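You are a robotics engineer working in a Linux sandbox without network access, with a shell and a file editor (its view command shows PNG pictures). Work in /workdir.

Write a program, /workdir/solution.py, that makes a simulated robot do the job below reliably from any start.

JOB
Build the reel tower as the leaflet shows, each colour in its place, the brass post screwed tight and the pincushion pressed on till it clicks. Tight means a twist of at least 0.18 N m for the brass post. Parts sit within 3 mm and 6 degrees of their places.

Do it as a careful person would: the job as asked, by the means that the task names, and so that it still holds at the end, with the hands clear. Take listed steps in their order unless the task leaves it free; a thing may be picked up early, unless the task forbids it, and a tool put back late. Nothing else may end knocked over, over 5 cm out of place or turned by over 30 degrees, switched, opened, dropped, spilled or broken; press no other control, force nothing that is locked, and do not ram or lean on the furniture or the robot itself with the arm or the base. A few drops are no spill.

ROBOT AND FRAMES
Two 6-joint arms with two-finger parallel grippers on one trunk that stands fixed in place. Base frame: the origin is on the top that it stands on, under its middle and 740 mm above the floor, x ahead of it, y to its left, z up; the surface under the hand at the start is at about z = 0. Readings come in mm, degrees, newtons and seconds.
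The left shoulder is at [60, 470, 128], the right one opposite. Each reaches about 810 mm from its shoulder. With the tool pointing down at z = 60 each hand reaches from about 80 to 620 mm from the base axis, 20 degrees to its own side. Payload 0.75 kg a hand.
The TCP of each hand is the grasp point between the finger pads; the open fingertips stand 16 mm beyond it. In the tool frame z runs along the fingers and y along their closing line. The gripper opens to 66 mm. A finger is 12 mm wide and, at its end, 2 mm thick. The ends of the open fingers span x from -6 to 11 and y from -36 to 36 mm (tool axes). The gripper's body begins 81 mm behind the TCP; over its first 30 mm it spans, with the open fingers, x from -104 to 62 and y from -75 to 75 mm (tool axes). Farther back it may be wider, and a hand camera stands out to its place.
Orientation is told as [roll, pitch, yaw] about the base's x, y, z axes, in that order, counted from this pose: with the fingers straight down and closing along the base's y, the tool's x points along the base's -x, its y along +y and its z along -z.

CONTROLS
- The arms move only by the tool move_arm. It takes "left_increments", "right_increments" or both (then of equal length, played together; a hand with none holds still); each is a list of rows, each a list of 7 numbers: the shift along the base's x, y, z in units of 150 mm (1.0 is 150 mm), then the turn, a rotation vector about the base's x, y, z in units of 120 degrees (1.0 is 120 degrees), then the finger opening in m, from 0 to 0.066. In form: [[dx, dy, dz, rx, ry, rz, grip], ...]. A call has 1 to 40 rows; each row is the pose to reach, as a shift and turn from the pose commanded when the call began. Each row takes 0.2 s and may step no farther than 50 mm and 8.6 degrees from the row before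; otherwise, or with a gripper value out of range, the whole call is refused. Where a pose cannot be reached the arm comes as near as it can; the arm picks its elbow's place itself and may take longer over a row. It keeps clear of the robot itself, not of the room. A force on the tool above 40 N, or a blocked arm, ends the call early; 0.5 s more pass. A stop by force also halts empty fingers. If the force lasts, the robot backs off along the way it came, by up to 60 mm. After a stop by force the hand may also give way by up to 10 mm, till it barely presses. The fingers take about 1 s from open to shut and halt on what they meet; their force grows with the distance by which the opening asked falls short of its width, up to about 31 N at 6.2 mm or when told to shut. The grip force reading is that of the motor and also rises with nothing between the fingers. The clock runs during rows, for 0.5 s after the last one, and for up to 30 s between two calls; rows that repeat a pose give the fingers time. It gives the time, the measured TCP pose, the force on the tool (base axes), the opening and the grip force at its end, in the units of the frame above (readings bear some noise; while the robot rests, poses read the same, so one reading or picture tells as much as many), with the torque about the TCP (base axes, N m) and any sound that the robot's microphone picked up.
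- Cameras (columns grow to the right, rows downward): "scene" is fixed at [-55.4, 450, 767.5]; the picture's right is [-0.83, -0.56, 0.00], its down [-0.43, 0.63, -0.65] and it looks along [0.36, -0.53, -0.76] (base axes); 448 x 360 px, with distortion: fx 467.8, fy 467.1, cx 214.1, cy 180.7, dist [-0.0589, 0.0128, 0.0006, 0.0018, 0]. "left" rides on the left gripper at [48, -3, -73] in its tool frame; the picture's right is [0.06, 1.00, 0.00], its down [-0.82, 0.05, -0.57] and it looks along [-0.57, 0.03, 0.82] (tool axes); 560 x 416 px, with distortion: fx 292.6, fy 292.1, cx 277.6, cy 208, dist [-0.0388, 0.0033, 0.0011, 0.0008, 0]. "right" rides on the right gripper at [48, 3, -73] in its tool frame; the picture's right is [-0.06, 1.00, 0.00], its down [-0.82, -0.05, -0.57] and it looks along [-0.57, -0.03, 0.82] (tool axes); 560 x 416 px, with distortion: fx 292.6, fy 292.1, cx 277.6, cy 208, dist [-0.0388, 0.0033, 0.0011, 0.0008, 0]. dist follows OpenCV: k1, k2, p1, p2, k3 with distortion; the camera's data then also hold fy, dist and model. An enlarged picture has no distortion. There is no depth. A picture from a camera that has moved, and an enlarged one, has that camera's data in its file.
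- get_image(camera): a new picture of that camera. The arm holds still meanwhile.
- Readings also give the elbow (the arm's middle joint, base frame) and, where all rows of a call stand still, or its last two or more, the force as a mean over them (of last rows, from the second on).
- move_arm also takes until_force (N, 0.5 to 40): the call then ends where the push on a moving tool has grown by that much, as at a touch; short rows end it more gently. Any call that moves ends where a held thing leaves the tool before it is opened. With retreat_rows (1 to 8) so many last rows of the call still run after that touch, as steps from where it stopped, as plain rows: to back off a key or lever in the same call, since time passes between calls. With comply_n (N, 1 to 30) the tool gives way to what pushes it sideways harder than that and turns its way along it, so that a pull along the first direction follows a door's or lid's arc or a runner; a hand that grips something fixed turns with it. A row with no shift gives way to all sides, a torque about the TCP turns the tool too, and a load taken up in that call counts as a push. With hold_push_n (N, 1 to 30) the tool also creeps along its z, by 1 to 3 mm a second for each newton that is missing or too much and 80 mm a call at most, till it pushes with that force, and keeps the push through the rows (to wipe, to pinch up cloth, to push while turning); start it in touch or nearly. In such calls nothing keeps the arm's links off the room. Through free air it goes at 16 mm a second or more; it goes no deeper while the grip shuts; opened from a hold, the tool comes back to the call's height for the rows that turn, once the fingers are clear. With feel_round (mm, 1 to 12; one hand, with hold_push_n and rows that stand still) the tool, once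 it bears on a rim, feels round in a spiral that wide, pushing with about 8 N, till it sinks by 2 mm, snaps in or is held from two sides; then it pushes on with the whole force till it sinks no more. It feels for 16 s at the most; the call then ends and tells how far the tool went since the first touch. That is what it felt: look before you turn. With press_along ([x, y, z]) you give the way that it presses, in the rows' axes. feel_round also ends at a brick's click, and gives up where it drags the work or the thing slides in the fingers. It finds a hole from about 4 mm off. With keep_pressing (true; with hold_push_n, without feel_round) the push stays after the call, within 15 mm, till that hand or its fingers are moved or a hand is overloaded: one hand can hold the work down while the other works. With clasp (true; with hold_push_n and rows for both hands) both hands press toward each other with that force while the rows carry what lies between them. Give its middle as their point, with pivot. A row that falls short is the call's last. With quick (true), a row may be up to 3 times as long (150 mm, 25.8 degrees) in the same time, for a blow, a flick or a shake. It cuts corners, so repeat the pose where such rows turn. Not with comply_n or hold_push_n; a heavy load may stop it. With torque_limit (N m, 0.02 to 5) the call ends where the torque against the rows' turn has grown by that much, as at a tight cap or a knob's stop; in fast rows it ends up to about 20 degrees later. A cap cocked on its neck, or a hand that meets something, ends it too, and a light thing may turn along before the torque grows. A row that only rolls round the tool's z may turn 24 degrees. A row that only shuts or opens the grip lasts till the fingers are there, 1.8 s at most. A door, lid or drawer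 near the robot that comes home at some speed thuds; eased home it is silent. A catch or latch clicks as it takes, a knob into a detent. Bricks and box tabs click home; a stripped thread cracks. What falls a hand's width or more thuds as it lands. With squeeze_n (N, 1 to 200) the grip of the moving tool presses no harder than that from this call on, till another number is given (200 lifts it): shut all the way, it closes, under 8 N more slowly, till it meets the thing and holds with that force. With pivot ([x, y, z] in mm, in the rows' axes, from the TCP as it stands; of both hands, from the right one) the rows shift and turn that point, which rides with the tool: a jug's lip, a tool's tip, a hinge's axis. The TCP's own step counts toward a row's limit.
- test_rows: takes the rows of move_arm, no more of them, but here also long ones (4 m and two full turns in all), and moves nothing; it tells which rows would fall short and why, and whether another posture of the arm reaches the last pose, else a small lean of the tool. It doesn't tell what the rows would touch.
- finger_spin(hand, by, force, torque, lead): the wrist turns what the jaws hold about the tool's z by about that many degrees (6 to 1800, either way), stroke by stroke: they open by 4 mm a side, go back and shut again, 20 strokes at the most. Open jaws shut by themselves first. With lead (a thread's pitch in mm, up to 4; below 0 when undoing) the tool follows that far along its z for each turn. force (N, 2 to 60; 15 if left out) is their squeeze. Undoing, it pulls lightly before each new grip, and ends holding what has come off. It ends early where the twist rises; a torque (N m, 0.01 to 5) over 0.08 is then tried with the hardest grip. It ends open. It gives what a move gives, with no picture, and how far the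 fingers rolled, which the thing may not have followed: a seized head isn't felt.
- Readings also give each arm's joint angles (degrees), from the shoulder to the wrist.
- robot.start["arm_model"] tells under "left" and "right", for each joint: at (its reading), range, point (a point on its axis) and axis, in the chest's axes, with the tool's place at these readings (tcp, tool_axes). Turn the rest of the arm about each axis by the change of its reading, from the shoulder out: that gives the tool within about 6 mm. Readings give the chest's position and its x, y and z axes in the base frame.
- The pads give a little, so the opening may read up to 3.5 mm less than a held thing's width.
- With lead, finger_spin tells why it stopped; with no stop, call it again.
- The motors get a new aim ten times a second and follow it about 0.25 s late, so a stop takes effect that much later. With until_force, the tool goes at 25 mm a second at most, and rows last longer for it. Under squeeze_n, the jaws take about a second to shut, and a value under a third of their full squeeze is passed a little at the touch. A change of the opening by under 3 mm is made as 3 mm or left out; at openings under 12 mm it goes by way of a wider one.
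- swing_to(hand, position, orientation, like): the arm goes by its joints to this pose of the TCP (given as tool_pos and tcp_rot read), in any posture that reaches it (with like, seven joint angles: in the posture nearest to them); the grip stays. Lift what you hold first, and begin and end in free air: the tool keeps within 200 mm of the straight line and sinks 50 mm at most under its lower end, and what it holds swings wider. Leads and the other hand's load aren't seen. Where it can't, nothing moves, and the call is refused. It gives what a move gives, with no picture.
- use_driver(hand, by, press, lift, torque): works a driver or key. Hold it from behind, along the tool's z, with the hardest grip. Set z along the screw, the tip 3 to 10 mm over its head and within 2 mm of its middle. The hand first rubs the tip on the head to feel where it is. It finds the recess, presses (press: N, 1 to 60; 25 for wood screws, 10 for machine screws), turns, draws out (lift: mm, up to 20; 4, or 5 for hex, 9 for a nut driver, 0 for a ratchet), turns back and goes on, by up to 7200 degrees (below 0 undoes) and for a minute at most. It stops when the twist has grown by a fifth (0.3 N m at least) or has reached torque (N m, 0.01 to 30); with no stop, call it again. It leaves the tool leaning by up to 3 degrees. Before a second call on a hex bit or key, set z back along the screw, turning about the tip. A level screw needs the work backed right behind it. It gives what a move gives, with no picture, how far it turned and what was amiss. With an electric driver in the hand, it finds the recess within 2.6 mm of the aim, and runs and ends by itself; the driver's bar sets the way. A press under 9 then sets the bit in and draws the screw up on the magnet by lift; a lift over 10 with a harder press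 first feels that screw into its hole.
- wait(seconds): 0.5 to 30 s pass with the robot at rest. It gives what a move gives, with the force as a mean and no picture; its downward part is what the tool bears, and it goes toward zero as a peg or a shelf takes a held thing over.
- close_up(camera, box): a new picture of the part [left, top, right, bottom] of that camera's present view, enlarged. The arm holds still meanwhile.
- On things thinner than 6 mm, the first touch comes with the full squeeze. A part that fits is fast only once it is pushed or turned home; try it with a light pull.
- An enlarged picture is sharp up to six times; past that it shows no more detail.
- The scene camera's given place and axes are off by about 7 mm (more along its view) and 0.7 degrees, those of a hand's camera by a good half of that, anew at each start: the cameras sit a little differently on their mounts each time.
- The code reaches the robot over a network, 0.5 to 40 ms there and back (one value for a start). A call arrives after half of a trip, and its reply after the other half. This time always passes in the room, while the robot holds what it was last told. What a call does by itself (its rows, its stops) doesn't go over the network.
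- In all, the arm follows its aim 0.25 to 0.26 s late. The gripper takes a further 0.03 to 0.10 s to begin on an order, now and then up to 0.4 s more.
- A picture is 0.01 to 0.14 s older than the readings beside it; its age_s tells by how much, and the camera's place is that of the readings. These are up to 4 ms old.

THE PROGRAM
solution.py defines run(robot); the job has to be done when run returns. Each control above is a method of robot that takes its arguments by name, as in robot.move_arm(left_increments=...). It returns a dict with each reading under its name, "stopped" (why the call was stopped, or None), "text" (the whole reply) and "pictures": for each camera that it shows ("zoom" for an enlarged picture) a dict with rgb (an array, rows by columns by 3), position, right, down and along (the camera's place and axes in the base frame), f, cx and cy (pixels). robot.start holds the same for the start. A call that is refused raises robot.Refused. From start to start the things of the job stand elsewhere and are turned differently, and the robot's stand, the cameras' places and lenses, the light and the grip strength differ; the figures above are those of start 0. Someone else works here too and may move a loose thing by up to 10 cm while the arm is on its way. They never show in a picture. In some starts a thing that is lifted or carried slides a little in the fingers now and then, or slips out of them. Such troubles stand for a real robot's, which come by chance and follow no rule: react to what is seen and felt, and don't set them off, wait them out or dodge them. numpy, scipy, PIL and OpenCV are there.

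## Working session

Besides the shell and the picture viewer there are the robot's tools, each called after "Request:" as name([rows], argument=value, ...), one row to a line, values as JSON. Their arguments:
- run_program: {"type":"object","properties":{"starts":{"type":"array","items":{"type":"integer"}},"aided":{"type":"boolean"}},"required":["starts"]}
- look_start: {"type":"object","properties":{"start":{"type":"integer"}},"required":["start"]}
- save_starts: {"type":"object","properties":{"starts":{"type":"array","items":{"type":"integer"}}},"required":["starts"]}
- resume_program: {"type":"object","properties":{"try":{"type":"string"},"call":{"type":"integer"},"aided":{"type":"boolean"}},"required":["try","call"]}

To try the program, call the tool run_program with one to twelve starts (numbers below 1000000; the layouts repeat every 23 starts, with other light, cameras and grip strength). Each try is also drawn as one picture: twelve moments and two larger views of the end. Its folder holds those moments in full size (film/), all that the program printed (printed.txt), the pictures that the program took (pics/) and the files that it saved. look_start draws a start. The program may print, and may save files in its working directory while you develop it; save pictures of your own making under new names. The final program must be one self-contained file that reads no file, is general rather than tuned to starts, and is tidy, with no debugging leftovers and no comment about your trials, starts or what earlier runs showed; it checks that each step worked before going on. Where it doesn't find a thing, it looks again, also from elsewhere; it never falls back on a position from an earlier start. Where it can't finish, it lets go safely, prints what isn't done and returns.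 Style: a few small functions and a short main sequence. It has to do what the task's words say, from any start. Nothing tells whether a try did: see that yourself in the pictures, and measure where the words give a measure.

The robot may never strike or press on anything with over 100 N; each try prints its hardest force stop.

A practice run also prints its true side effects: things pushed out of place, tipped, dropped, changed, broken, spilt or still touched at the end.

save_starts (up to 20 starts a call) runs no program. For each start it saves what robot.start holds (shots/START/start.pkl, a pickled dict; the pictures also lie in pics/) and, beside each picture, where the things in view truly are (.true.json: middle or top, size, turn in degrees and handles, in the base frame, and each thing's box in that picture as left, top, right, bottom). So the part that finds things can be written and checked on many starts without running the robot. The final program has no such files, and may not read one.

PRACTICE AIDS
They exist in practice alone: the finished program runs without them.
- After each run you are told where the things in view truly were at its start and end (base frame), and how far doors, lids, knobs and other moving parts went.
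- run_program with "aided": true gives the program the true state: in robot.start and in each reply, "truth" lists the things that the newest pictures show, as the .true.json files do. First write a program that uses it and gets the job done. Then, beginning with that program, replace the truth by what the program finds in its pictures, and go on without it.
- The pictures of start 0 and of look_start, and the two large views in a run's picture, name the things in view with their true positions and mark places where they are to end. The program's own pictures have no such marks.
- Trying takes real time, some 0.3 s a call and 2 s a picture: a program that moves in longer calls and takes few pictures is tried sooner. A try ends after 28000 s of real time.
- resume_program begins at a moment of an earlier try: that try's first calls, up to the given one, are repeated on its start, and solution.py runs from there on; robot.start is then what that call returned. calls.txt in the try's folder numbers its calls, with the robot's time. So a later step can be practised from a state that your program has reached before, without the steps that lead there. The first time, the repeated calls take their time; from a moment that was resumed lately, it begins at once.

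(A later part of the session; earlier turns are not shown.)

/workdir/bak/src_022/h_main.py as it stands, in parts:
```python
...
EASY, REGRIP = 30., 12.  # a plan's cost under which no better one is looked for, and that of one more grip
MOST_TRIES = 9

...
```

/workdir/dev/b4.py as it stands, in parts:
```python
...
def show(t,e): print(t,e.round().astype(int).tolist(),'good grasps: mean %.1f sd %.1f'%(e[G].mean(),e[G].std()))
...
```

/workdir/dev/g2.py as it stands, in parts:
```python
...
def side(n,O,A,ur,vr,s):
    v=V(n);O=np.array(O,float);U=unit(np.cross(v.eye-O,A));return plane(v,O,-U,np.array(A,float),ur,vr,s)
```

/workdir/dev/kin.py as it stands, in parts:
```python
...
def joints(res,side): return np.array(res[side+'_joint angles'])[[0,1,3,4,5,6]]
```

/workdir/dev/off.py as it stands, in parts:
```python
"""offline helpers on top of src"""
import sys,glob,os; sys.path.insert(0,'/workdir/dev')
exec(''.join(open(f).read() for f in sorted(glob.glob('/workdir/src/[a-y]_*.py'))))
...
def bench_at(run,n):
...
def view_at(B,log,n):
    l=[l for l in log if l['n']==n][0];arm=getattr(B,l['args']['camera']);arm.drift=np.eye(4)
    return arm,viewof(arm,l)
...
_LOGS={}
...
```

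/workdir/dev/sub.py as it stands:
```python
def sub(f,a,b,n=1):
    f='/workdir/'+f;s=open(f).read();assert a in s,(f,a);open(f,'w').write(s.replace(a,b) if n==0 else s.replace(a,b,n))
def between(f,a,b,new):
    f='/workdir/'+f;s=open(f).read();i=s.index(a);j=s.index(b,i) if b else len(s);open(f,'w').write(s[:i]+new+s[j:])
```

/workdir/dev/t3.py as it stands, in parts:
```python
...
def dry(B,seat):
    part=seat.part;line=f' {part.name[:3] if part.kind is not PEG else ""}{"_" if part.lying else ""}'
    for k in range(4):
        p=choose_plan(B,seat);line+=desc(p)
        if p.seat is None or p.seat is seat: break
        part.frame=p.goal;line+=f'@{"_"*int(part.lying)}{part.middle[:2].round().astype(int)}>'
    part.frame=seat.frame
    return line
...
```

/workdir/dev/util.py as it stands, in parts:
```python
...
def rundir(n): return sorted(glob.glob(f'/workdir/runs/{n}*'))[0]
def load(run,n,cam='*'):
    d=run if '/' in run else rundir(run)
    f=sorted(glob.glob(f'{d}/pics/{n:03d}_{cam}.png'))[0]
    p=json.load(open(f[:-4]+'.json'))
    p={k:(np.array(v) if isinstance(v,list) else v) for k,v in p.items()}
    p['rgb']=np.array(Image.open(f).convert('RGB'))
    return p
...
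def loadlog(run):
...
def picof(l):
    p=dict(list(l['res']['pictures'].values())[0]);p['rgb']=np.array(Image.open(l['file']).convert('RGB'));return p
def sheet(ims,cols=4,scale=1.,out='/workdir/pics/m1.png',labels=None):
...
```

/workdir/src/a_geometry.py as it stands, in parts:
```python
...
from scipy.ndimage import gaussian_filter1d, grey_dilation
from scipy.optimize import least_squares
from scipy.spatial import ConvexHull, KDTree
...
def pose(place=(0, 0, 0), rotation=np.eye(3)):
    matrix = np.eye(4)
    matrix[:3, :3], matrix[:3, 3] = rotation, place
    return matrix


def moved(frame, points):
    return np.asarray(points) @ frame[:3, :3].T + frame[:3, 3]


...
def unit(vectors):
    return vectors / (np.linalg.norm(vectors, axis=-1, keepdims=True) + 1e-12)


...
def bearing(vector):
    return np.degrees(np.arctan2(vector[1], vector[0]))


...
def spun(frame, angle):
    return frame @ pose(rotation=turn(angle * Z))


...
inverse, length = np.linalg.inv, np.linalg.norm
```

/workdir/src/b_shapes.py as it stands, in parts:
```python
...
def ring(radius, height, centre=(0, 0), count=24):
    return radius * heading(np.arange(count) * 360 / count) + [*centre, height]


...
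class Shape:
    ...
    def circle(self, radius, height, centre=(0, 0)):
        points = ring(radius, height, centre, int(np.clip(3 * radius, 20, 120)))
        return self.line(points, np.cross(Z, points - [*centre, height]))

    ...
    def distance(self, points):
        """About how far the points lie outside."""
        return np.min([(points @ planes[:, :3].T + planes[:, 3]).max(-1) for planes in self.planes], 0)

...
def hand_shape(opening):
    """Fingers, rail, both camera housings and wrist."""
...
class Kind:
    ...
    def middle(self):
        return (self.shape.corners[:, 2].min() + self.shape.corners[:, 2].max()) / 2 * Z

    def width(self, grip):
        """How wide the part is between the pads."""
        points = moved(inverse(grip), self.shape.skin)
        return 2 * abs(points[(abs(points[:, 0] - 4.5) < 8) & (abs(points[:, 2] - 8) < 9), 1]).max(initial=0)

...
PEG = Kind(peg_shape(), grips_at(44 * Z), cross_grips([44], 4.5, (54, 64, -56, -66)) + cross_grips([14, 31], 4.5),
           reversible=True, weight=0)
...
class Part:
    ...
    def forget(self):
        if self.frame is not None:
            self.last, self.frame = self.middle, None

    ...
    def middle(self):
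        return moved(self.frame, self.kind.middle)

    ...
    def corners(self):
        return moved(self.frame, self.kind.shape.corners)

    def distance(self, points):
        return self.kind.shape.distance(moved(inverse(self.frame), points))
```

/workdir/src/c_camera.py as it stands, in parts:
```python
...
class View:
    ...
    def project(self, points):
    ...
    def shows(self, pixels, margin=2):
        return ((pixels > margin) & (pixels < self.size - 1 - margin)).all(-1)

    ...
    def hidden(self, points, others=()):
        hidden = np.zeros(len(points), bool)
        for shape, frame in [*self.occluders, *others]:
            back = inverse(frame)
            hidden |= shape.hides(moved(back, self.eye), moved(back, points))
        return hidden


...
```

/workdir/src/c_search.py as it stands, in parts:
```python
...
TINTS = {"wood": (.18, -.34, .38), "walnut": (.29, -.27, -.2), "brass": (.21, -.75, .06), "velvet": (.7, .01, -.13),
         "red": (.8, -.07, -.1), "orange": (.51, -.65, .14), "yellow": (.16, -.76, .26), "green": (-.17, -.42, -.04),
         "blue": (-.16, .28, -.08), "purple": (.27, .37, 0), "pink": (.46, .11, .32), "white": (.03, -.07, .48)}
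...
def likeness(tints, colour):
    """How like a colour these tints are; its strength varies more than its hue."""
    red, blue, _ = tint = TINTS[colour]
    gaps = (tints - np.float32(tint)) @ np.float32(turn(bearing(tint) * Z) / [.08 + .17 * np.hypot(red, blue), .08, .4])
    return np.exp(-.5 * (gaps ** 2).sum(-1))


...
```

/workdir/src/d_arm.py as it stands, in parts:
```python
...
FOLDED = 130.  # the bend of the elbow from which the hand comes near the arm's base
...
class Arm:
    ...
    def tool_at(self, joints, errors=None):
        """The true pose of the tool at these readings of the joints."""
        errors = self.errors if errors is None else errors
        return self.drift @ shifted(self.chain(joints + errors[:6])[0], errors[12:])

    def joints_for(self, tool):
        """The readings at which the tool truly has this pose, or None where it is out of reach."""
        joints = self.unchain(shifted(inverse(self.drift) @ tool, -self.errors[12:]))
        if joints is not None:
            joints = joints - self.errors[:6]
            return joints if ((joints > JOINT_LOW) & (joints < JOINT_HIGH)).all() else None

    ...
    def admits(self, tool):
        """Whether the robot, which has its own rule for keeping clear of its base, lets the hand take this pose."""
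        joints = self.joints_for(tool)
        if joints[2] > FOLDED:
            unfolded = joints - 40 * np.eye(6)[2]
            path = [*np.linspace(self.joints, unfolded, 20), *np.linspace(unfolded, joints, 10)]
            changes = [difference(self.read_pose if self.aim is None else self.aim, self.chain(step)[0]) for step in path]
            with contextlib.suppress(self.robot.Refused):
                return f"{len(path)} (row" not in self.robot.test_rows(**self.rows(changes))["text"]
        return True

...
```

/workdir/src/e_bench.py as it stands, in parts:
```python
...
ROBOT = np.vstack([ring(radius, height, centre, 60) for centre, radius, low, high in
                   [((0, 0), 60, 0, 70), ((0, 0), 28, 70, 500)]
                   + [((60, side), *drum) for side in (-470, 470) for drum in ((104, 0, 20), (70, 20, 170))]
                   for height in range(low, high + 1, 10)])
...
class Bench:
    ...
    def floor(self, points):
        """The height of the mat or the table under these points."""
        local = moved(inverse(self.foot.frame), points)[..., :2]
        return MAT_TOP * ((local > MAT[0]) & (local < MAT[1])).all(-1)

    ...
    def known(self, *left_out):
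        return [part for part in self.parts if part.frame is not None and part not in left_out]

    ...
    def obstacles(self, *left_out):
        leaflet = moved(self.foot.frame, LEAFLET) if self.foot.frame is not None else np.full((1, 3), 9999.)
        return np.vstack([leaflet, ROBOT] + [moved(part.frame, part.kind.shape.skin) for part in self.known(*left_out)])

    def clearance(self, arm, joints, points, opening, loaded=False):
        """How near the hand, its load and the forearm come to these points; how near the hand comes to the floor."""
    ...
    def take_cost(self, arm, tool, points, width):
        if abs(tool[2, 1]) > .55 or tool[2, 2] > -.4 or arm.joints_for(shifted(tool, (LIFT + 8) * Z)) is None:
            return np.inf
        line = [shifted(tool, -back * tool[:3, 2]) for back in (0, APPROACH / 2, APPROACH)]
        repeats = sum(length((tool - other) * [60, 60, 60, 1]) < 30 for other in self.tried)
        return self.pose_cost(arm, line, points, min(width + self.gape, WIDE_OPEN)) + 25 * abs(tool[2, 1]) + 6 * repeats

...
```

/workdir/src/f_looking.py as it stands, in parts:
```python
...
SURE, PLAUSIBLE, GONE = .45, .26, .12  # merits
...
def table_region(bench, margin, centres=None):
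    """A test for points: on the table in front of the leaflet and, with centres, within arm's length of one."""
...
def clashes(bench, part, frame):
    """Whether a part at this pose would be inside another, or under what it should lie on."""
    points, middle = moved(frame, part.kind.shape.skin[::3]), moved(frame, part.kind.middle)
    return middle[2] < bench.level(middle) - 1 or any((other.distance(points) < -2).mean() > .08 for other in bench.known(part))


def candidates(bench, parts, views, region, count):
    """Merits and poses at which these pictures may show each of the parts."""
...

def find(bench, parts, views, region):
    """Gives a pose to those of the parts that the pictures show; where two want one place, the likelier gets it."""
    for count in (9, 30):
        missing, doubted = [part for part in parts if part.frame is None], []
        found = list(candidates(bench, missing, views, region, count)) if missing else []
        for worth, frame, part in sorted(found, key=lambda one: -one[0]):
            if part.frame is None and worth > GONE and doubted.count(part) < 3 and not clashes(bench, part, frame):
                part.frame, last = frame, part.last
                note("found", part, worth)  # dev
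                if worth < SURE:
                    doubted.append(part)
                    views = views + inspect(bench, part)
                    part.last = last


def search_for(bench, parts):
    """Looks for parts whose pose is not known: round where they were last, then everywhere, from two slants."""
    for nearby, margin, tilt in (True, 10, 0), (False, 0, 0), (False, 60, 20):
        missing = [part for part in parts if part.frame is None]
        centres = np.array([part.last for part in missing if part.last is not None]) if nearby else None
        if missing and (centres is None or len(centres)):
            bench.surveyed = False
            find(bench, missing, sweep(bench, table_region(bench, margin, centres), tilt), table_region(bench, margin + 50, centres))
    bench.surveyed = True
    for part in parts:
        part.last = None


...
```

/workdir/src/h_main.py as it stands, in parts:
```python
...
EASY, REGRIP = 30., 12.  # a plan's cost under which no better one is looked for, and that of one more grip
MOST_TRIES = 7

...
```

```bash
cd /workdir && cat > /tmp/e.py <<'E'
import sys;sys.path.insert(0,'/workdir/dev')
from sub import *
sub('src/a_geometry.py','from scipy.optimize import least_squares','from scipy.optimize import least_squares, linear_sum_assignment')
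sub('src/f_looking.py','''def find(bench, parts, views, region):
    """Gives a pose to those of the parts that the pictures show; where two want one place, the likelier gets it."""
    for count in (9, 30):
        missing, doubted = [part for part in parts if part.frame is None], []
        found = list(candidates(bench, missing, views, region, count)) if missing else []
        for worth, frame, part in sorted(found, key=lambda one: -one[0]):
''','''def likeliest_first(found, parts):
    """Candidates in order of merit, headed by those that between them give the parts the best places, one each."""
    found = sorted(found, key=lambda one: -one[0])
    middles = np.reshape([moved(frame, part.kind.middle)[:2] for _, frame, part in found], (-1, 2))
    cells = [(parts.index(part), (length(middles - middle, axis=1) < 22).argmax()) for middle, (*_, part) in zip(middles, found)]
    table = np.zeros((len(parts), len(found)))
    for cell, (worth, *_) in zip(cells, found):
        table[cell] = max(table[cell], worth - GONE)
    chosen = set(zip(*linear_sum_assignment(table, maximize=True)))
    return [one for one, cell in sorted(zip(found, cells), key=lambda pair: pair[1] not in chosen)]


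def find(bench, parts, views, region):
    """Gives a pose to those of the parts that the pictures show."""
    for count in (9, 30):
        missing, doubted = [part for part in parts if part.frame is None], []
        found = list(candidates(bench, missing, views, region, count)) if missing else []
        for worth, frame, part in likeliest_first(found, missing):
''')
E
python3 /tmp/e.py; cat > dev/t14.py <<'E'
# survey offline: greedy against joint assignment
exec(open('/workdir/dev/off.py').read())
for run in sys.argv[1:]:
    B,steps=bench_at(run,0);L=loadlog(run);ref={p.name:(None if p.frame is None else p.middle) for p in B.parts}
    txt=open(rundir(run)+'/dev.txt').read()
    # sweep pictures: wide pictures after the last calibration close-up, before the next close-up
    pics=[l for l in L if l['name'] in('get_image','close_up')]
    nf=len([1 for l in txt.split('   found')[0].split('\n') if ' foot ' in l])
    k=max(i for i,l in enumerate(pics[:16]) if l['name']=='close_up')+1;sw=[]
    while pics[k]['name']=='get_image' and pics[k+1]['name']=='get_image': sw.append(pics[k]);k+=1
    views=[view_at(B,L,l['n'])[1] for l in sw]
    miss=[p for p in B.parts if p.loose and p.kind is not PEG]
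    for p in miss: p.frame=None
    found=list(candidates(B,miss,views,table_region(B,60),9))
    res=[]
    for order in (sorted(found,key=lambda o:-o[0]),likeliest_first(found,miss)):
        for p in miss: p.frame=None
        got={}
        for w,f,p in order:
            if p.frame is None and w>GONE and not clashes(B,p,f): p.frame=f;got[p.name]=(round(w,2),p.middle.round())
        res.append(got)
    print(run,len(views),'min',min(w for w,_ in res[1].values()))
    for p in miss:
        a,b=[r.get(p.name) for r in res]
        if a is None or b is None or ref[p.name] is None or length(a[1]-b[1])>5 or length(b[1]-ref[p.name])>12: print('   ',p.name,a,b,ref[p.name])
    if len(sys.argv)==2:
        for w,f,p in sorted(found,key=lambda o:-o[0]):
            if p.name in('brass post','yellow reel') and w>.1: print(p.name,round(w,2),moved(f,p.kind.middle).round(),f[:3,2])
    _LOGS.clear()
E
time OMP_NUM_THREADS=1 python3 dev/t14.py 030_start83; python3 - <<'E'
exec(open('/workdir/dev/off.py').read())
for a in TINTS: print(a,{b:round(float(likeness(np.array(TINTS[b]),a)),3) for b in TINTS if b!=a and likeness(np.array(TINTS[b]),a)>.002})
E
```

```text
030_start83 15 min 0.32
    brass post (np.float64(0.41), array([ 480., -215.,   21.])) (np.float64(0.41), array([ 480., -215.,   21.])) [ 330.6  -489.75   28.46]
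    yellow reel (np.float64(0.4), array([ 329., -490.,   31.])) (np.float64(0.4), array([ 329., -490.,   31.])) None
brass post 0.41 [ 480. -215.   21.] [0.85 0.52 0.06]
brass post 0.4 [ 329. -490.   31.] [-0.   -0.02  1.  ]
yellow reel 0.4 [ 329. -490.   31.] [-0.01  0.01  1.  ]
brass post 0.31 [ 329. -489.   39.] [ 0.01 -0.02  1.  ]
yellow reel 0.11 [ 329. -490.   30.] [-0.94  0.18 -0.29]
wood {'walnut': 0.093, 'brass': 0.003, 'orange': 0.002, 'white': 0.101}
walnut {'wood': 0.098, 'orange': 0.003, 'white': 0.019}
brass {'wood': 0.071, 'walnut': 0.003, 'yellow': 0.721, 'white': 0.002}
velvet {'red': 0.525, 'pink': 0.112}
red {'velvet': 0.596, 'pink': 0.026}
orange {'wood': 0.074, 'walnut': 0.074}
yellow {'wood': 0.063, 'brass': 0.72, 'white': 0.004}
green {'white': 0.013}
blue {'white': 0.005}
purple {'white': 0.002}
pink {'velvet': 0.036, 'white': 0.01}
white {'wood': 0.004}
real	0m12.830s
user	0m12.579s
sys	0m0.152s
```

```bash
cd /workdir && grep 'plan  blue reel' runs/030_start78/dev.txt | sed -E 's/ +/ /g' | cut -c1-140; OMP_NUM_THREADS=1 python3 - <<'E'
import sys;sys.path.insert(0,'dev')
from util import *
L=loadlog('runs/030_start78')
for l in L:
    if 282<=l['n']<=289 and 'right_contact_force' in l['res']: print(l['n'],l['name'],l['res']['right_contact_force'],l['res']['right_wrist_torque'],l['res']['right_tool_pos'],l['res']['right_joint angles'])
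    if l['name']=='test_rows' and l['n']>380 and l['n']<420: print(l['n'],l['res']['text'][:140])
E
```

```text
 plan blue reel 21.7 right -56 [106. -8. 153. -43. 57. 135.] [ 88. 20. 116. -78. 56. -59.] at [ 134. -299. 12.] [-1. 0.09 -0.01]
 plan blue reel 21.8 right -56 [105. -8. 153. -43. 56. 134.] [ 88. 20. 116. -78. 56. -59.] at [ 133. -300. 12.] [-1. 0.08 0. ]
 plan blue reel 27.0 right -56 [104. -9. 153. -42. 56. 132.] [ 88. 20. 116. -78. 56. -59.] at [ 133. -300. 12.] [-1. 0.08 0.02]
 plan blue reel 33.9 right -56 [105. -8. 153. -43. 56. 134.] [ 88. 20. 116. -78. 56. -59.] at [ 134. -299. 12.] [-1. 0.08 -0. ]
 plan blue reel 39.7 right -56 [105. -8. 153. -43. 56. 133.] [ 88. 20. 116. -78. 56. -59.] at [ 134. -300. 12.] [-1. 0.08 0. ]
 plan blue reel 45.5 right -56 [105. -9. 153. -43. 56. 133.] [ 88. 20. 116. -78. 56. -59.] at [ 133. -300. 12.] [-1. 0.08 0.01]
 plan blue reel 51.5 right -56 [105. -9. 153. -43. 56. 133.] [ 88. 20. 116. -78. 56. -59.] at [ 133. -299. 12.] [-1. 0.08 0.01]
282 move_arm [-0.4, 0.6, 2.8] [-0.11, -0.1, -0.05] [105.3, -297.0, 78.6] [109.8, -16.0, 0.0, 145.8, -32.2, 72.7, 118.2]
283 move_arm [0.6, -3.9, 0.8] [-0.08, -0.09, -0.15] [102.3, -291.6, 68.4] [113.4, -14.4, 0.0, 148.0, -35.9, 69.3, 130.8]
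284 wait [0.0, -3.4, 0.6] [-0.13, -0.07, -0.13] [102.2, -291.1, 68.4] [113.4, -14.4, 0.0, 147.9, -35.9, 69.3, 130.8]
286 move_arm [-9.1, 3.0, 18.0] [-1.36, 0.53, -0.91] [120.5, -293.1, 38.7] [107.5, -10.3, 0.0, 151.8, -39.9, 59.9, 131.9]
287 swing_to [-1.2, -0.9, 3.9] [-0.35, 0.4, -0.25] [120.4, -293.1, 38.9] [107.6, -10.4, 0.0, 151.8, -39.9, 60.0, 131.8]
288 move_arm [-0.9, -0.5, -4.3] [0.05, -0.18, 0.05] [272.3, -394.1, 191.5] [26.4, -22.4, 0.0, 119.9, -7.5, 86.7, 15.3]
289 move_arm [-3.9, -0.9, -2.5] [-0.06, 0.0, 0.01] [296.7, -430.0, 215.2] [11.7, -21.7, 0.0, 114.4, -2.5, 88.5, -3.6]
391 right hand would fall short: row 30 (row 30: the arm would meet the robot's body; short by 8.0 mm and 1.0 degrees; no clear posture reaches 
392 every row is in reach
393 every row is in reach
405 right hand would fall short: row 30 (row 30: the arm would meet the robot's body; short by 9.0 mm and 1.0 degrees; no clear posture reaches 
406 every row is in reach
407 right hand would fall short: row 30 (row 30: the arm would meet the robot's body; short by 9.0 mm and 1.0 degrees; no clear posture reaches 
408 right hand would fall short: row 30 (row 30: the arm would meet the robot's body; short by 9.0 mm and 1.0 degrees; no clear posture reaches 
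409 right hand would fall short: row 30 (row 30: the arm would meet the robot's body; short by 9.0 mm and 1.0 degrees; no clear posture reaches 
410 right hand would fall short: row 30 (row 30: the arm would meet the robot's body; short by 9.0 mm and 1.0 degrees; no clear posture reaches 
411 right hand would fall short: row 30 (row 30: the arm would meet the robot's body; short by 9.0 mm and 1.0 degrees; no clear posture reaches 
412 right hand would fall short: row 30 (row 30: the arm would meet the robot's body; short by 9.0 mm and 1.0 degrees; no clear posture reaches 
413 right hand would fall short: row 30 (row 30: the arm would meet the robot's body; short by 9.0 mm and 1.0 degrees; no clear posture reaches 
414 right hand would fall short: row 30 (row 30: the arm would meet the robot's body; short by 9.0 mm and 1.0 degrees; no clear posture reaches 
```

```bash
cd /workdir && grep -h 'plan .*reel' runs/0{27,29,30}_start*/dev.txt | grep -v 'peg for' | sed -E 's/ +/ /g; s/\[ /[/g' | awk '{s=$0; sub(/^[^[]*\[/,"",s); split(s,a," "); if (a[3]+0>143) print}' | cut -c1-140 | sort | uniq | head -40; cat > dev/t15.py <<'E'
exec(open('/workdir/dev/off.py').read())
B,steps=bench_at(sys.argv[1],int(sys.argv[2]));part=[p for p in B.parts if p.name==sys.argv[3]][0];kind=part.kind
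print(part.middle,B.right.errors)
points=B.obstacles(part);under=(part.distance(points) < 22) & (points[:, 2] < part.corners[:, 2].min() + 3)
sunk = pose(np.clip((B.floor(part.corners) - part.corners[:, 2]).max(), 0, 5) * Z)
R=[]
for (gi,grip),arm,(si,start) in itertools.product(enumerate([*kind.grips,*kind.lying_grips*part.lying]),B.arms,enumerate([part.frame,part.frame@kind.flip])):
    for a in np.arange(0,360,15)+bearing(start[2]):
        tool=sunk@spun(start,a)@grip;c=B.take_cost(arm,tool,points[~under],kind.width(grip))
        if c<np.inf:
            j=arm.joints_for(tool);R.append((c,gi,arm.side[0],si,j.round(),tool[:3,2].round(2),tool[:3,1].round(2),np.round(B.clearance(arm,j,ROBOT,45)[0])))
for r in sorted(R,key=lambda r:r[4][2])[:40]: print(round(r[0],1),*r[1:])
E
OMP_NUM_THREADS=1 python3 dev/t15.py 030_start78 400 'blue reel'
```

```text
 plan blue reel 0.5 right 0 [19. -21. 149. 1. 53. -9.] [59. 9. 110. 0. 62. 1.] at [230. -409. 32.] [-0. -0.01 1. ]
 plan blue reel 0.5 right 0 [31. -16. 145. 0. 48. -1.] [61. 8. 112. -1. 58. -1.] at [237. -361. 31.] [-0. -0.02 1. ]
 plan blue reel 0.6 right 0 [50. -17. 145. 3. 50. 4.] [59. 8. 111. 2. 60. -1.] at [187. -313. 31.] [0.01 -0.01 1. ]
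 plan blue reel 0.7 right 0 [38. -21. 149. 5. 50. -6.] [58. 7. 112. 5. 60. -0.] at [206. -353. 31.] [-0.01 -0.01 1. ]
 plan blue reel 0.8 right 0 [37. -21. 148. 5. 51. -7.] [58. 7. 112. 5. 60. 0.] at [206. -353. 32.] [0. -0.01 1. ]
 plan blue reel 1.1 right 0 [49. -17. 146. 4. 50. -72.] [58. 8. 112. 2. 59. -2.] at [186. -313. 30.] [0.02 -0.02 1. ]
 plan blue reel 1.2 right 0 [11. -25. 152. 0. 54. -4.] [58. 8. 111. 1. 61. -2.] at [221. -438. 31.] [-0. 0. 1.]
 plan blue reel 1.2 right 0 [39. -23. 150. -2. 52. -8.] [60. 9. 111. -3. 60. -0.] at [197. -363. 32.] [0.01 -0.02 1. ]
 plan blue reel 1.3 right 0 [12. -25. 152. -0. 54. -3.] [58. 8. 111. 1. 61. -2.] at [220. -437. 29.] [0. 0.01 1. ]
 plan blue reel 1.6 right 0 [37. -25. 152. 2. 54. -4.] [65. 24. 88. 1. 69. -5.] at [188. -368. 32.] [0.01 -0.01 1. ]
 plan blue reel 1.9 right 0 [52. -24. 153. 2. 49. -39.] [59. 8. 111. 2. 60. -2.] at [159. -340. 22.] [-0. -0.02 1. ]
 plan blue reel 11.6 right 54 [102. -0. 145. -47. 52. -48.] [83. 22. 109. -47. 83. 135.] at [141. -231. 13.] [1. 0.09 -0.01]
 plan blue reel 11.7 right 54 [102. 1. 145. -47. 52. -47.] [83. 22. 110. -47. 82. 135.] at [142. -229. 12.] [1. 0.09 -0.01]
 plan blue reel 12.3 right 44 [86. 2. 149. -91. 40. -47.] [83. 34. 81. -43. 87. 118.] at [221. -189. 21.] [-0.91 -0.42 0. ]
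 plan blue reel 2.3 right 0 [38. -26. 153. 1. 52. -3.] [65. 24. 88. 1. 70. -6.] at [188. -367. 30.] [-0.03 -0.02 1. ]
 plan blue reel 21.7 right -56 [106. -8. 153. -43. 57. 135.] [88. 20. 116. -78. 56. -59.] at [134. -299. 12.] [-1. 0.09 -0.01]
 plan blue reel 21.8 right -56 [105. -8. 153. -43. 56. 134.] [88. 20. 116. -78. 56. -59.] at [133. -300. 12.] [-1. 0.08 0. ]
 plan blue reel 24.3 right 72 [53. -9. 148. 16. 54. 39.] [68. 1. 133. -24. 36. -127.] at [134. -299. 11.] [-1. 0.09 -0. ]
 plan blue reel 27.0 right -56 [104. -9. 153. -42. 56. 132.] [88. 20. 116. -78. 56. -59.] at [133. -300. 12.] [-1. 0.08 0.02]
 plan blue reel 33.9 right -56 [105. -8. 153. -43. 56. 134.] [88. 20. 116. -78. 56. -59.] at [134. -299. 12.] [-1. 0.08 -0. ]
 plan blue reel 39.7 right -56 [105. -8. 153. -43. 56. 133.] [88. 20. 116. -78. 56. -59.] at [134. -300. 12.] [-1. 0.08 0. ]
 plan blue reel 45.5 right -56 [105. -9. 153. -43. 56. 133.] [88. 20. 116. -78. 56. -59.] at [133. -300. 12.] [-1. 0.08 0.01]
 plan blue reel 51.5 right -56 [105. -9. 153. -43. 56. 133.] [88. 20. 116. -78. 56. -59.] at [133. -299. 12.] [-1. 0.08 0.01]
 plan blue reel 8.4 right 0 [29. -31. 155. -2. 54. -0.] [67. 23. 89. -0. 66. 6.] at [187. -404. 32.] [-0.01 0.02 1. ]
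 plan green reel 0.2 right 0 [30. -15. 144. 1. 49. -2.] [48. 12. 106. 0. 61. 2.] at [242. -366. 29.] [0. -0. 1.]
 plan green reel 0.2 right 0 [48. -18. 147. 0. 51. -1.] [48. 12. 106. 1. 61. -0.] at [193. -326. 32.] [-0. 0. 1.]
 plan green reel 0.2 right 0 [48. -19. 147. 0. 51. -1.] [48. 12. 106. 1. 61. -1.] at [193. -326. 33.] [-0. 0. 1.]
 plan green reel 0.5 right 0 [37. -15. 144. -4. 51. -11.] [49. 13. 105. -4. 62. 0.] at [232. -349. 32.] [-0.01 -0. 1. ]
 plan green reel 0.5 right 0 [72. -18. 149. -1. 46. -19.] [49. 12. 106. -1. 60. 3.] at [120. -287. 22.] [0. -0.01 1. ]
 plan green reel 0.8 right 0 [53. -20. 151. 1. 51. 7.] [47. 13. 105. 2. 63. 1.] at [168. -325. 23.] [-0. 0. 1.]
 plan green reel 0.8 right 0 [54. -20. 150. 1. 51. -7.] [47. 13. 104. 1. 64. 1.] at [167. -323. 23.] [-0. 0. 1.]
 plan green reel 1.1 right 0 [26. -26. 152. -0. 53. -5.] [48. 13. 105. -0. 62. 3.] at [206. -402. 32.] [-0. -0. 1.]
 plan green reel 1.3 right 0 [21. -20. 148. -8. 51. 80.] [49. 13. 105. -4. 62. 0.] at [243. -413. 32.] [-0.03 0.04 1. ]
 plan green reel 1.4 right 0 [11. -26. 153. 0. 52. -6.] [48. 12. 105. 0. 62. 1.] at [217. -438. 31.] [-0. 0. 1.]
 plan green reel 1.9 right 0 [3. -26. 153. 0. 53. 2.] [48. 13. 105. 0. 62. 3.] at [218. -462. 30.] [-0.01 -0.01 1. ]
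 plan green reel 3.0 right 0 [40. -28. 153. -4. 55. -3.] [54. 20. 94. -4. 67. -4.] at [179. -376. 32.] [-0. -0. 1.]
 plan green reel 3.1 right 0 [24. -27. 154. 2. 51. -38.] [48. 13. 105. 0. 62. 3.] at [206. -401. 30.] [-0.02 -0.04 1. ]
 plan green reel 8.2 right -24 [13. -12. 146. 1. 69. 10.] [54. 27. 86. -11. 89. -20.] at [182. -435. 32.] [0. 0.02 1. ]
 plan orange reel 0.1 right 0 [2. -16. 145. 0. 50. 0.] [58. 30. 77. 0. 71. -3.] at [264. -466. 31.] [-0. 0. 1.]
 plan orange reel 0.2 right 0 [1. -17. 145. 1. 49. -0.] [58. 30. 77. 0. 72. -3.] at [265. -466. 32.] [-0.01 -0.01 1. ]
[ 132.08 -299.11   12.54] [-1.01 -0.12  0.3   2.58 -1.55  5.07 -0.54 -2.23  8.5   0.13 -0.21  0.06  0.58 -0.17  0.41]
9.5 22 r 0 [ 76.  18. 123.  -9.  85. -12.] [-0.07 -0.7  -0.71] [-1.    0.09  0.01] 40.0
0.6 22 r 0 [ 75.   7. 131.  -8.  73. -14.] [-0.05 -0.5  -0.87] [-1.    0.09  0.01] 40.0
12.2 22 r 1 [ 74.   5. 133.  -8.  74. 166.] [-0.05 -0.5  -0.87] [ 1.   -0.09 -0.01] 40.0
19.8 12 r 0 [  56.    0.  137.    7.   66. -128.] [-0.34 -0.22 -0.92] [-0.08 -0.96  0.26] 40.0
18.8 15 r 0 [ 55.   1. 137.   7.  66.  51.] [-0.34 -0.22 -0.92] [ 0.08  0.96 -0.26] 40.0
18.6 17 r 1 [ 57.   0. 138.   8.  65.  52.] [-0.34 -0.22 -0.92] [ 0.08  0.96 -0.26] 40.0
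19.3 18 r 0 [  58.   -0.  138.    8.   66. -127.] [-0.34 -0.22 -0.92] [-0.08 -0.96  0.26] 40.0
19.3 20 r 1 [  58.   -0.  138.    8.   66. -127.] [-0.34 -0.22 -0.92] [-0.08 -0.96  0.26] 40.0
18.6 21 r 0 [ 57.   0. 138.   8.  65.  52.] [-0.34 -0.22 -0.92] [ 0.08  0.96 -0.26] 40.0
19.0 11 r 1 [ 59.  -0. 139.   8.  65.  53.] [-0.34 -0.22 -0.92] [ 0.08  0.96 -0.26] 40.0
19.2 14 r 1 [  60.   -1.  139.    9.   65. -126.] [-0.34 -0.22 -0.92] [-0.08 -0.96  0.26] 40.0
0.6 22 r 0 [ 72.  -5. 140.  -6.  61. -17.] [-0.03 -0.26 -0.97] [-1.    0.09  0.01] 40.0
37.3 9 r 1 [  41.    2.  141.   23.   67. -157.] [-0.57  0.05 -0.82] [-0.09 -1.    0.  ] 38.0
19.4 10 r 0 [  70.   -5.  141.   -7.   60. -108.] [-0.03 -0.26 -0.97] [-0.08 -0.96  0.26] 40.0
19.0 13 r 0 [ 69.  -5. 141.  -7.  59.  71.] [-0.03 -0.26 -0.97] [ 0.08  0.96 -0.26] 40.0
18.6 10 r 1 [ 73.  -5. 142.  -6.  60.  74.] [-0.03 -0.26 -0.97] [ 0.08  0.96 -0.26] 40.0
18.9 13 r 1 [  75.   -6.  142.   -5.   60. -105.] [-0.03 -0.26 -0.97] [-0.08 -0.96  0.26] 40.0
19.2 16 r 0 [  73.   -5.  142.   -6.   60. -107.] [-0.03 -0.26 -0.97] [-0.08 -0.96  0.26] 40.0
18.8 16 r 1 [ 71.  -5. 142.  -6.  60.  72.] [-0.03 -0.26 -0.97] [ 0.08  0.96 -0.26] 40.0
18.8 19 r 0 [ 71.  -5. 142.  -6.  60.  72.] [-0.03 -0.26 -0.97] [ 0.08  0.96 -0.26] 40.0
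19.2 19 r 1 [  73.   -5.  142.   -6.   60. -107.] [-0.03 -0.26 -0.97] [-0.08 -0.96  0.26] 40.0
9.2 22 r 1 [ 72.  -7. 142.  -6.  61. 163.] [-0.03 -0.26 -0.97] [ 1.   -0.09 -0.01] 18.0
19.4 12 r 1 [ 89.  -6. 144. -22.  60.  98.] [ 0.28 -0.27 -0.92] [ 0.08  0.96 -0.26] 40.0
19.6 14 r 0 [ 84.  -6. 144. -24.  59.  95.] [ 0.28 -0.27 -0.92] [ 0.08  0.96 -0.26] 40.0
19.1 15 r 1 [ 91.  -5. 144. -22.  60. -80.] [ 0.28 -0.27 -0.92] [-0.08 -0.96  0.26] 39.0
19.3 17 r 0 [ 88.  -5. 144. -23.  59. -82.] [ 0.28 -0.27 -0.92] [-0.08 -0.96  0.26] 40.0
19.4 18 r 1 [ 87.  -6. 144. -23.  60.  97.] [ 0.28 -0.27 -0.92] [ 0.08  0.96 -0.26] 40.0
19.4 20 r 0 [ 87.  -6. 144. -23.  60.  97.] [ 0.28 -0.27 -0.92] [ 0.08  0.96 -0.26] 40.0
19.3 21 r 1 [ 88.  -5. 144. -23.  59. -82.] [ 0.28 -0.27 -0.92] [-0.08 -0.96  0.26] 40.0
20.1 5 r 0 [104.   1. 145. -36.  65. -59.] [ 0.56 -0.26 -0.79] [-0.08 -0.96  0.26] 32.0
3.9 12 r 0 [  50.   -8.  145.   16.   57. -144.] [-0.32  0.03 -0.95] [-0.09 -1.    0.  ] 33.0
13.5 15 r 0 [ 48.  -7. 145.  15.  56.  35.] [-0.32  0.03 -0.95] [ 0.09  1.   -0.  ] 34.0
3.3 17 r 1 [ 51.  -8. 146.  16.  56.  37.] [-0.32  0.03 -0.95] [0.09 1.   0.  ] 32.0
1.8 18 r 0 [  52.   -9.  146.   16.   56. -142.] [-0.32  0.03 -0.95] [-0.09 -1.    0.  ] 31.0
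1.8 20 r 1 [  52.   -9.  146.   16.   56. -142.] [-0.32  0.03 -0.95] [-0.09 -1.    0.  ] 31.0
3.3 21 r 0 [ 51.  -8. 146.  16.  56.  37.] [-0.32  0.03 -0.95] [ 0.09  1.   -0.  ] 32.0
1.0 11 r 1 [ 53.  -9. 147.  17.  55.  39.] [-0.32  0.03 -0.95] [0.09 1.   0.  ] 30.0
1.8 14 r 1 [  54.  -10.  147.   17.   56. -140.] [-0.32  0.03 -0.95] [-0.09 -1.    0.  ] 30.0
1.6 10 r 0 [  66.  -16.  150.   -2.   47. -116.] [-0.01  0.   -1.  ] [-0.09 -1.    0.  ] 29.0
1.1 13 r 0 [ 64. -15. 150.  -2.  47.  62.] [-0.01  0.   -1.  ] [ 0.09  1.   -0.  ] 30.0
```

```bash
cd /workdir && cat > dev/t16.py <<'E'
exec(open('/workdir/dev/off.py').read())
B,steps=bench_at('030_start78',274);a=B.right
j=np.array([107.5,-10.3,151.8,-39.9,59.9,131.9]);T=a.tool_at(j);print(T.round(2))
H=hand_shape(43);d=H.distance(moved(inverse(T),ROBOT));k=d.argmin();print(d.min(),ROBOT[k],moved(inverse(T),ROBOT[k]))
F=np.array([-9.1,3,18.]);M=np.array([-1.36,.53,-.91])*1000
p=np.cross(F,M)/(F@F);print('line of action',p,unit(F),'tool frame',T[:3,:3].T@p,T[:3,:3].T@unit(F))
for i,c in enumerate(H.pieces): print(i,moved(T,c)[:,2].min().round(),length(moved(T,c)[:,:2]-a.shoulder[:2],axis=1).min().round())
E
OMP_NUM_THREADS=1 python3 dev/t16.py; OMP_NUM_THREADS=1 python3 - <<'E'
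import sys,glob;sys.path.insert(0,'/workdir/dev')
from util import *
# large forces during free moves, all runs
for d in sorted(glob.glob('/workdir/runs/0[23][079]_start*')):
    if d.split('/')[-1][:3]=='020': continue
    L=pickle.load(open(d+'/log.pkl','rb'))
    for l in L:
        for s in('left','right'):
            if l['name']=='move_arm' and s+'_increments' in l['args']:
                M=np.array(l['res'][s+'_wrist_torque']);F=np.array(l['res'][s+'_contact_force'])
                if np.linalg.norm(M)>1.1 or np.linalg.norm(F)>32: print(d[-11:],l['n'],s[0],F,M,np.round(l['res'][s+'_joint angles']),l['res'][s+'_grip_width'])
E
```

```text
[[  -0.83    0.09    0.55  117.26]
 [   0.07    1.     -0.05 -296.91]
 [  -0.55   -0.     -0.83   33.31]
 [   0.      0.      0.      1.  ]]
30.508693368768206 [  67.32 -400.38   60.  ] [  19.49 -107.51  -44.46]
line of action [-29.51 -78.79  -1.79] [-0.45  0.15  0.88] tool frame [ 20.02 -81.03 -10.74] [-0.11  0.1  -0.99]
0 14.0 201.0
1 14.0 128.0
2 75.0 101.0
3 121.0 152.0
4 58.0 167.0
5 116.0 140.0
030_start78 286 r [-9.1  3.  18. ] [-1.36  0.53 -0.91] [108. -10.   0. 152. -40.  60. 132.] 43.0
030_start78 384 r [-12.5   1.3  21.1] [-1.59  0.6  -0.98] [108. -11.   0. 152. -40.  60. 132.] 43.5
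030_start78 398 r [-7.4  0.  15.7] [-0.94  0.35 -0.54] [107. -10.   0. 152. -40.  60. 131.] 43.5
030_start78 419 r [-11.5   1.4  19.8] [-1.51  0.5  -0.97] [108. -10.   0. 152. -40.  60. 132.] 43.5
030_start78 440 r [-8.  -1.  14.9] [-0.96  0.37 -0.51] [108. -11.   0. 152. -40.  60. 131.] 43.5
030_start78 461 r [-7.2  0.6 17.8] [-1.13  0.42 -0.6 ] [108. -11.   0. 152. -40.  60. 131.] 43.5
030_start78 482 r [-8.6 -1.6 16.8] [-1.04  0.34 -0.6 ] [108. -11.   0. 152. -40.  60. 132.] 43.5
```

```bash
cd /workdir && cat > dev/t17.py <<'E'
exec(open('/workdir/dev/off.py').read())
run='030_start78';B,steps=bench_at(run,274);L=loadlog(run);ims=[]
for l in L:
    if l['name']=='get_image' and l['n']<420:
        arm,v=view_at(B,L,l['n'])
        for a in B.arms:
            pts=np.r_[ring(70,80,a.shoulder[:2],8)];px=v.project(pts);z=(pts-v.eye)@v.frame[:3,2]
            if z.min()>50 and v.shows(px).mean()>.6 and v.hidden(pts).mean()<.5:
                im=(255*(v.rgb/255).clip(0,1)**.55).astype('u1').copy()
                for r,h,c in((104,20,(0,255,0)),(70,80,(255,0,0)),(97,83,(255,255,0))):
                    for p in v.project(ring(r,h,a.shoulder[:2],40)): cv2.circle(im,tuple(p.round().astype(int).tolist()),1,c,-1)
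                ims.append(im);print(l['n'],arm.side,a.side,l['state'][a.side+'_joint angles'])
sheet(ims[:6],3,1)
E
OMP_NUM_THREADS=1 python3 dev/t17.py
```

```text
90 right left [-0.1, -20.0, 0.0, 79.8, 0.0, 109.7, -0.1]
```

```bash
cd /workdir && OMP_NUM_THREADS=1 python3 - <<'E'
exec(open('/workdir/dev/off.py').read())
import glob
a=np.array(Image.open('pics/m1.png'))[:, :560]
f=sorted(glob.glob('runs/030_start78/film/*'));print([x.split('/')[-1] for x in f])
ims=[a]
s=np.array(Image.open('runs/030_start78/pics/000_scene.png').convert('RGB'))
ims.append(cv2.resize((255*(s/255.)**.55).astype('u1'),None,fx=1.25,fy=1.15))
L=loadlog('030_start78')
l=[l for l in L if l['n']==277][0];ims.append((255*(picof(l)['rgb']/255.)**.55))
sheet(ims,3,1)
E
```

```text
['00_0s.png', '01_29s.png', '02_62s.png', '03_86s.png', '04_112s.png', '05_141s.png', '06_209s.png', '07_259s.png', '08_322s.png', '09_398s.png', '10_493s.png', '11_600s.png']
```

View /workdir/pics/m1.png

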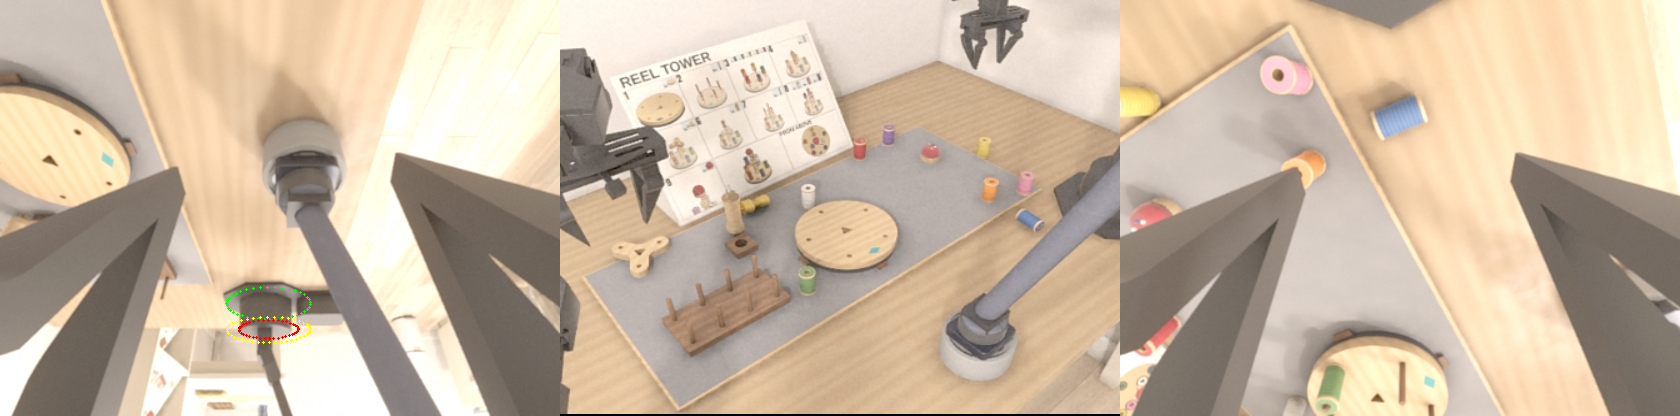

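```bash
cd /workdir && cat > /tmp/e.py <<'E'
import sys;sys.path.insert(0,'/workdir/dev')
from sub import *
sub('src/e_bench.py','((104, 0, 20), (70, 20, 170))','((104, 0, 90), (70, 100, 170))')
sub('src/e_bench.py','+ 6 * repeats','+ 6 * repeats ** 2')
sub('src/h_main.py','MOST_TRIES = 7','MOST_TRIES = 9')
sub('src/d_arm.py','''        joints = self.joints_for(tool)
        if joints[2] > FOLDED:
            unfolded = joints - 40 * np.eye(6)[2]
            path = [*np.linspace(self.joints, unfolded, 20), *np.linspace(unfolded, joints, 10)]
''','''        joints, bend = self.joints_for(tool), np.eye(6)[2]
        if joints[2] > FOLDED:
            path = [*np.linspace(self.joints, joints - 40 * bend, 20), *np.linspace(joints - 40 * bend, joints + bend, 10)]
''')
sub('src/f_looking.py','''def search_for(bench, parts):
    """Looks for parts whose pose is not known: round where they were last, then everywhere, from two slants."""
    for nearby, margin, tilt in (True, 10, 0), (False, 0, 0), (False, 60, 20):
        missing = [part for part in parts if part.frame is None]
''','''def look_alikes(bench, parts):
    """The loose parts that may have been taken for one of these."""
    return [other for other in bench.known() if other.loose and any(
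        other.kind is not part.kind and likeness(np.array(TINTS[other.colour]), part.colour) > .3 for part in parts)]


def search_for(bench, parts):
    """Looks for parts whose pose is not known: round where they were last, then everywhere, from two slants."""
    for nearby, margin, tilt in (True, 10, 0), (False, 0, 0), (False, 60, 20):
        for other in look_alikes(bench, [part for part in parts if part.frame is None and not nearby]):
            other.forget()
            parts = list({*parts, other})
        missing = [part for part in parts if part.frame is None]
''')
E
python3 /tmp/e.py; cat dev/t3.py
```

```text
import sys,time; sys.path.insert(0,'dev')
from off import *
import off
def load_bench(s):
    d=f'runs/019_start{s}';log=pickle.load(open(d+'/log.pkl','rb'));B=Bench(fake(log,d));steps=leaflet_steps(B);B.surveyed=True
    _,F,E=pickle.load(open(d+'/survey.pkl','rb'));B.right.errors,B.left.errors=E
    W=dict(pickle.load(open(d+'/found.pkl','rb')));M={'peg rack':'rack','brass post':'post','pincushion':'cushion'}
    for p in B.parts:
        p.frame=W.get(M.get(p.name,p.name.split()[0]))
        if p.frame is not None: p.frame=shifted(p.frame,2*Z)
    for peg,hole in zip([p for p in B.parts if p.kind is PEG],sorted(moved(B.rack.frame,RACK_HOLES),key=lambda h:length(h-B.foot.middle))): peg.frame=pose(hole)
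    return B,steps
def desc(p): return f'{p.cost:.0f}'+('' if p.arm is None else f'{p.arm.side[0]}{round(angle_between(p.grip[:3,2],-Z)*np.sign(.01-p.grip[2,0]))}'+'E'*int(abs(p.grip[2,1])>.5))
def dry(B,seat):
    part=seat.part;line=f' {part.name[:3] if part.kind is not PEG else ""}{"_" if part.lying else ""}'
    for k in range(4):
        p=choose_plan(B,seat);line+=desc(p)
        if p.seat is None or p.seat is seat: break
        part.frame=p.goal;line+=f'@{"_"*int(part.lying)}{part.middle[:2].round().astype(int)}>'
    part.frame=seat.frame
    return line
if __name__=='__main__':
  for s in map(int,sys.argv[1:]):
    B,steps=load_bench(s);t0=time.time();line=f'{s}:'
    for seats in steps: line+=' |'+''.join(dry(B,seat) for seat in seats)
    print(line,round(time.time()-t0),flush=True)
```

```bash
cd /workdir && cat > /tmp/e.py <<'E'
import sys;sys.path.insert(0,'/workdir/dev')
from sub import *
between('src/f_looking.py','def search_for(bench, parts):','        centres =','''def search_for(bench, parts):
    """Looks for parts whose pose is not known: round where they were last, then everywhere, from two slants."""
    missing = parts
    for nearby, margin, tilt in (True, 10, 0), (False, 0, 0), (False, 60, 20):
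        missing = [part for part in missing if part.frame is None]
        for other in [] if nearby else look_alikes(bench, missing):
            other.forget()
            missing.append(other)
''')
E
python3 /tmp/e.py; sed -n '/^def look_alikes/,/^def survey/p' src/f_looking.py; cat > dev/t18.py <<'E'
# planner dry run from the first checkpoint of runs
import sys,time; sys.path.insert(0,'dev')
from t3 import *
for run in sys.argv[1:]:
    B,steps=bench_at(run,0);t0=time.time();line=f'{run[9:]}:'
    for seats in steps:
        s=''.join(dry(B,seat) for seat in seats if seat.part.frame is not None)
        if seats[0].part.kind is not PEG: line+=' |'+s
    print(line,round(time.time()-t0),flush=True)
E
(OMP_NUM_THREADS=1 python3 dev/t18.py 030_start{78,54,58,63,64,69,70,74,76,80,82} > /tmp/a.txt 2>&1 & OMP_NUM_THREADS=1 python3 dev/t18.py 029_start{48,49,50,52,56,61,65,66} 027_start{21,37,39,45} > /tmp/b.txt 2>&1; wait); cat /tmp/a.txt /tmp/b.txt
```

```text
def look_alikes(bench, parts):
    """The loose parts that may have been taken for one of these."""
    return [other for other in bench.known() if other.loose and any(
        other.kind is not part.kind and likeness(np.array(TINTS[other.colour]), part.colour) > .3 for part in parts)]


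def search_for(bench, parts):
    """Looks for parts whose pose is not known: round where they were last, then everywhere, from two slants."""
    missing = parts
    for nearby, margin, tilt in (True, 10, 0), (False, 0, 0), (False, 60, 20):
        missing = [part for part in missing if part.frame is None]
        for other in [] if nearby else look_alikes(bench, missing):
            other.forget()
            missing.append(other)
        centres = np.array([part.last for part in missing if part.last is not None]) if nearby else None
        if missing and (centres is None or len(centres)):
            bench.surveyed = False
            find(bench, missing, sweep(bench, table_region(bench, margin, centres), tilt), table_region(bench, margin + 50, centres))
    bench.surveyed = True
    for part in parts:
        part.last = None


def survey(bench):
Still running in the background as job /tmp/bash_jobs.1000/68e5b5bd21a4 (pid 16918).
```

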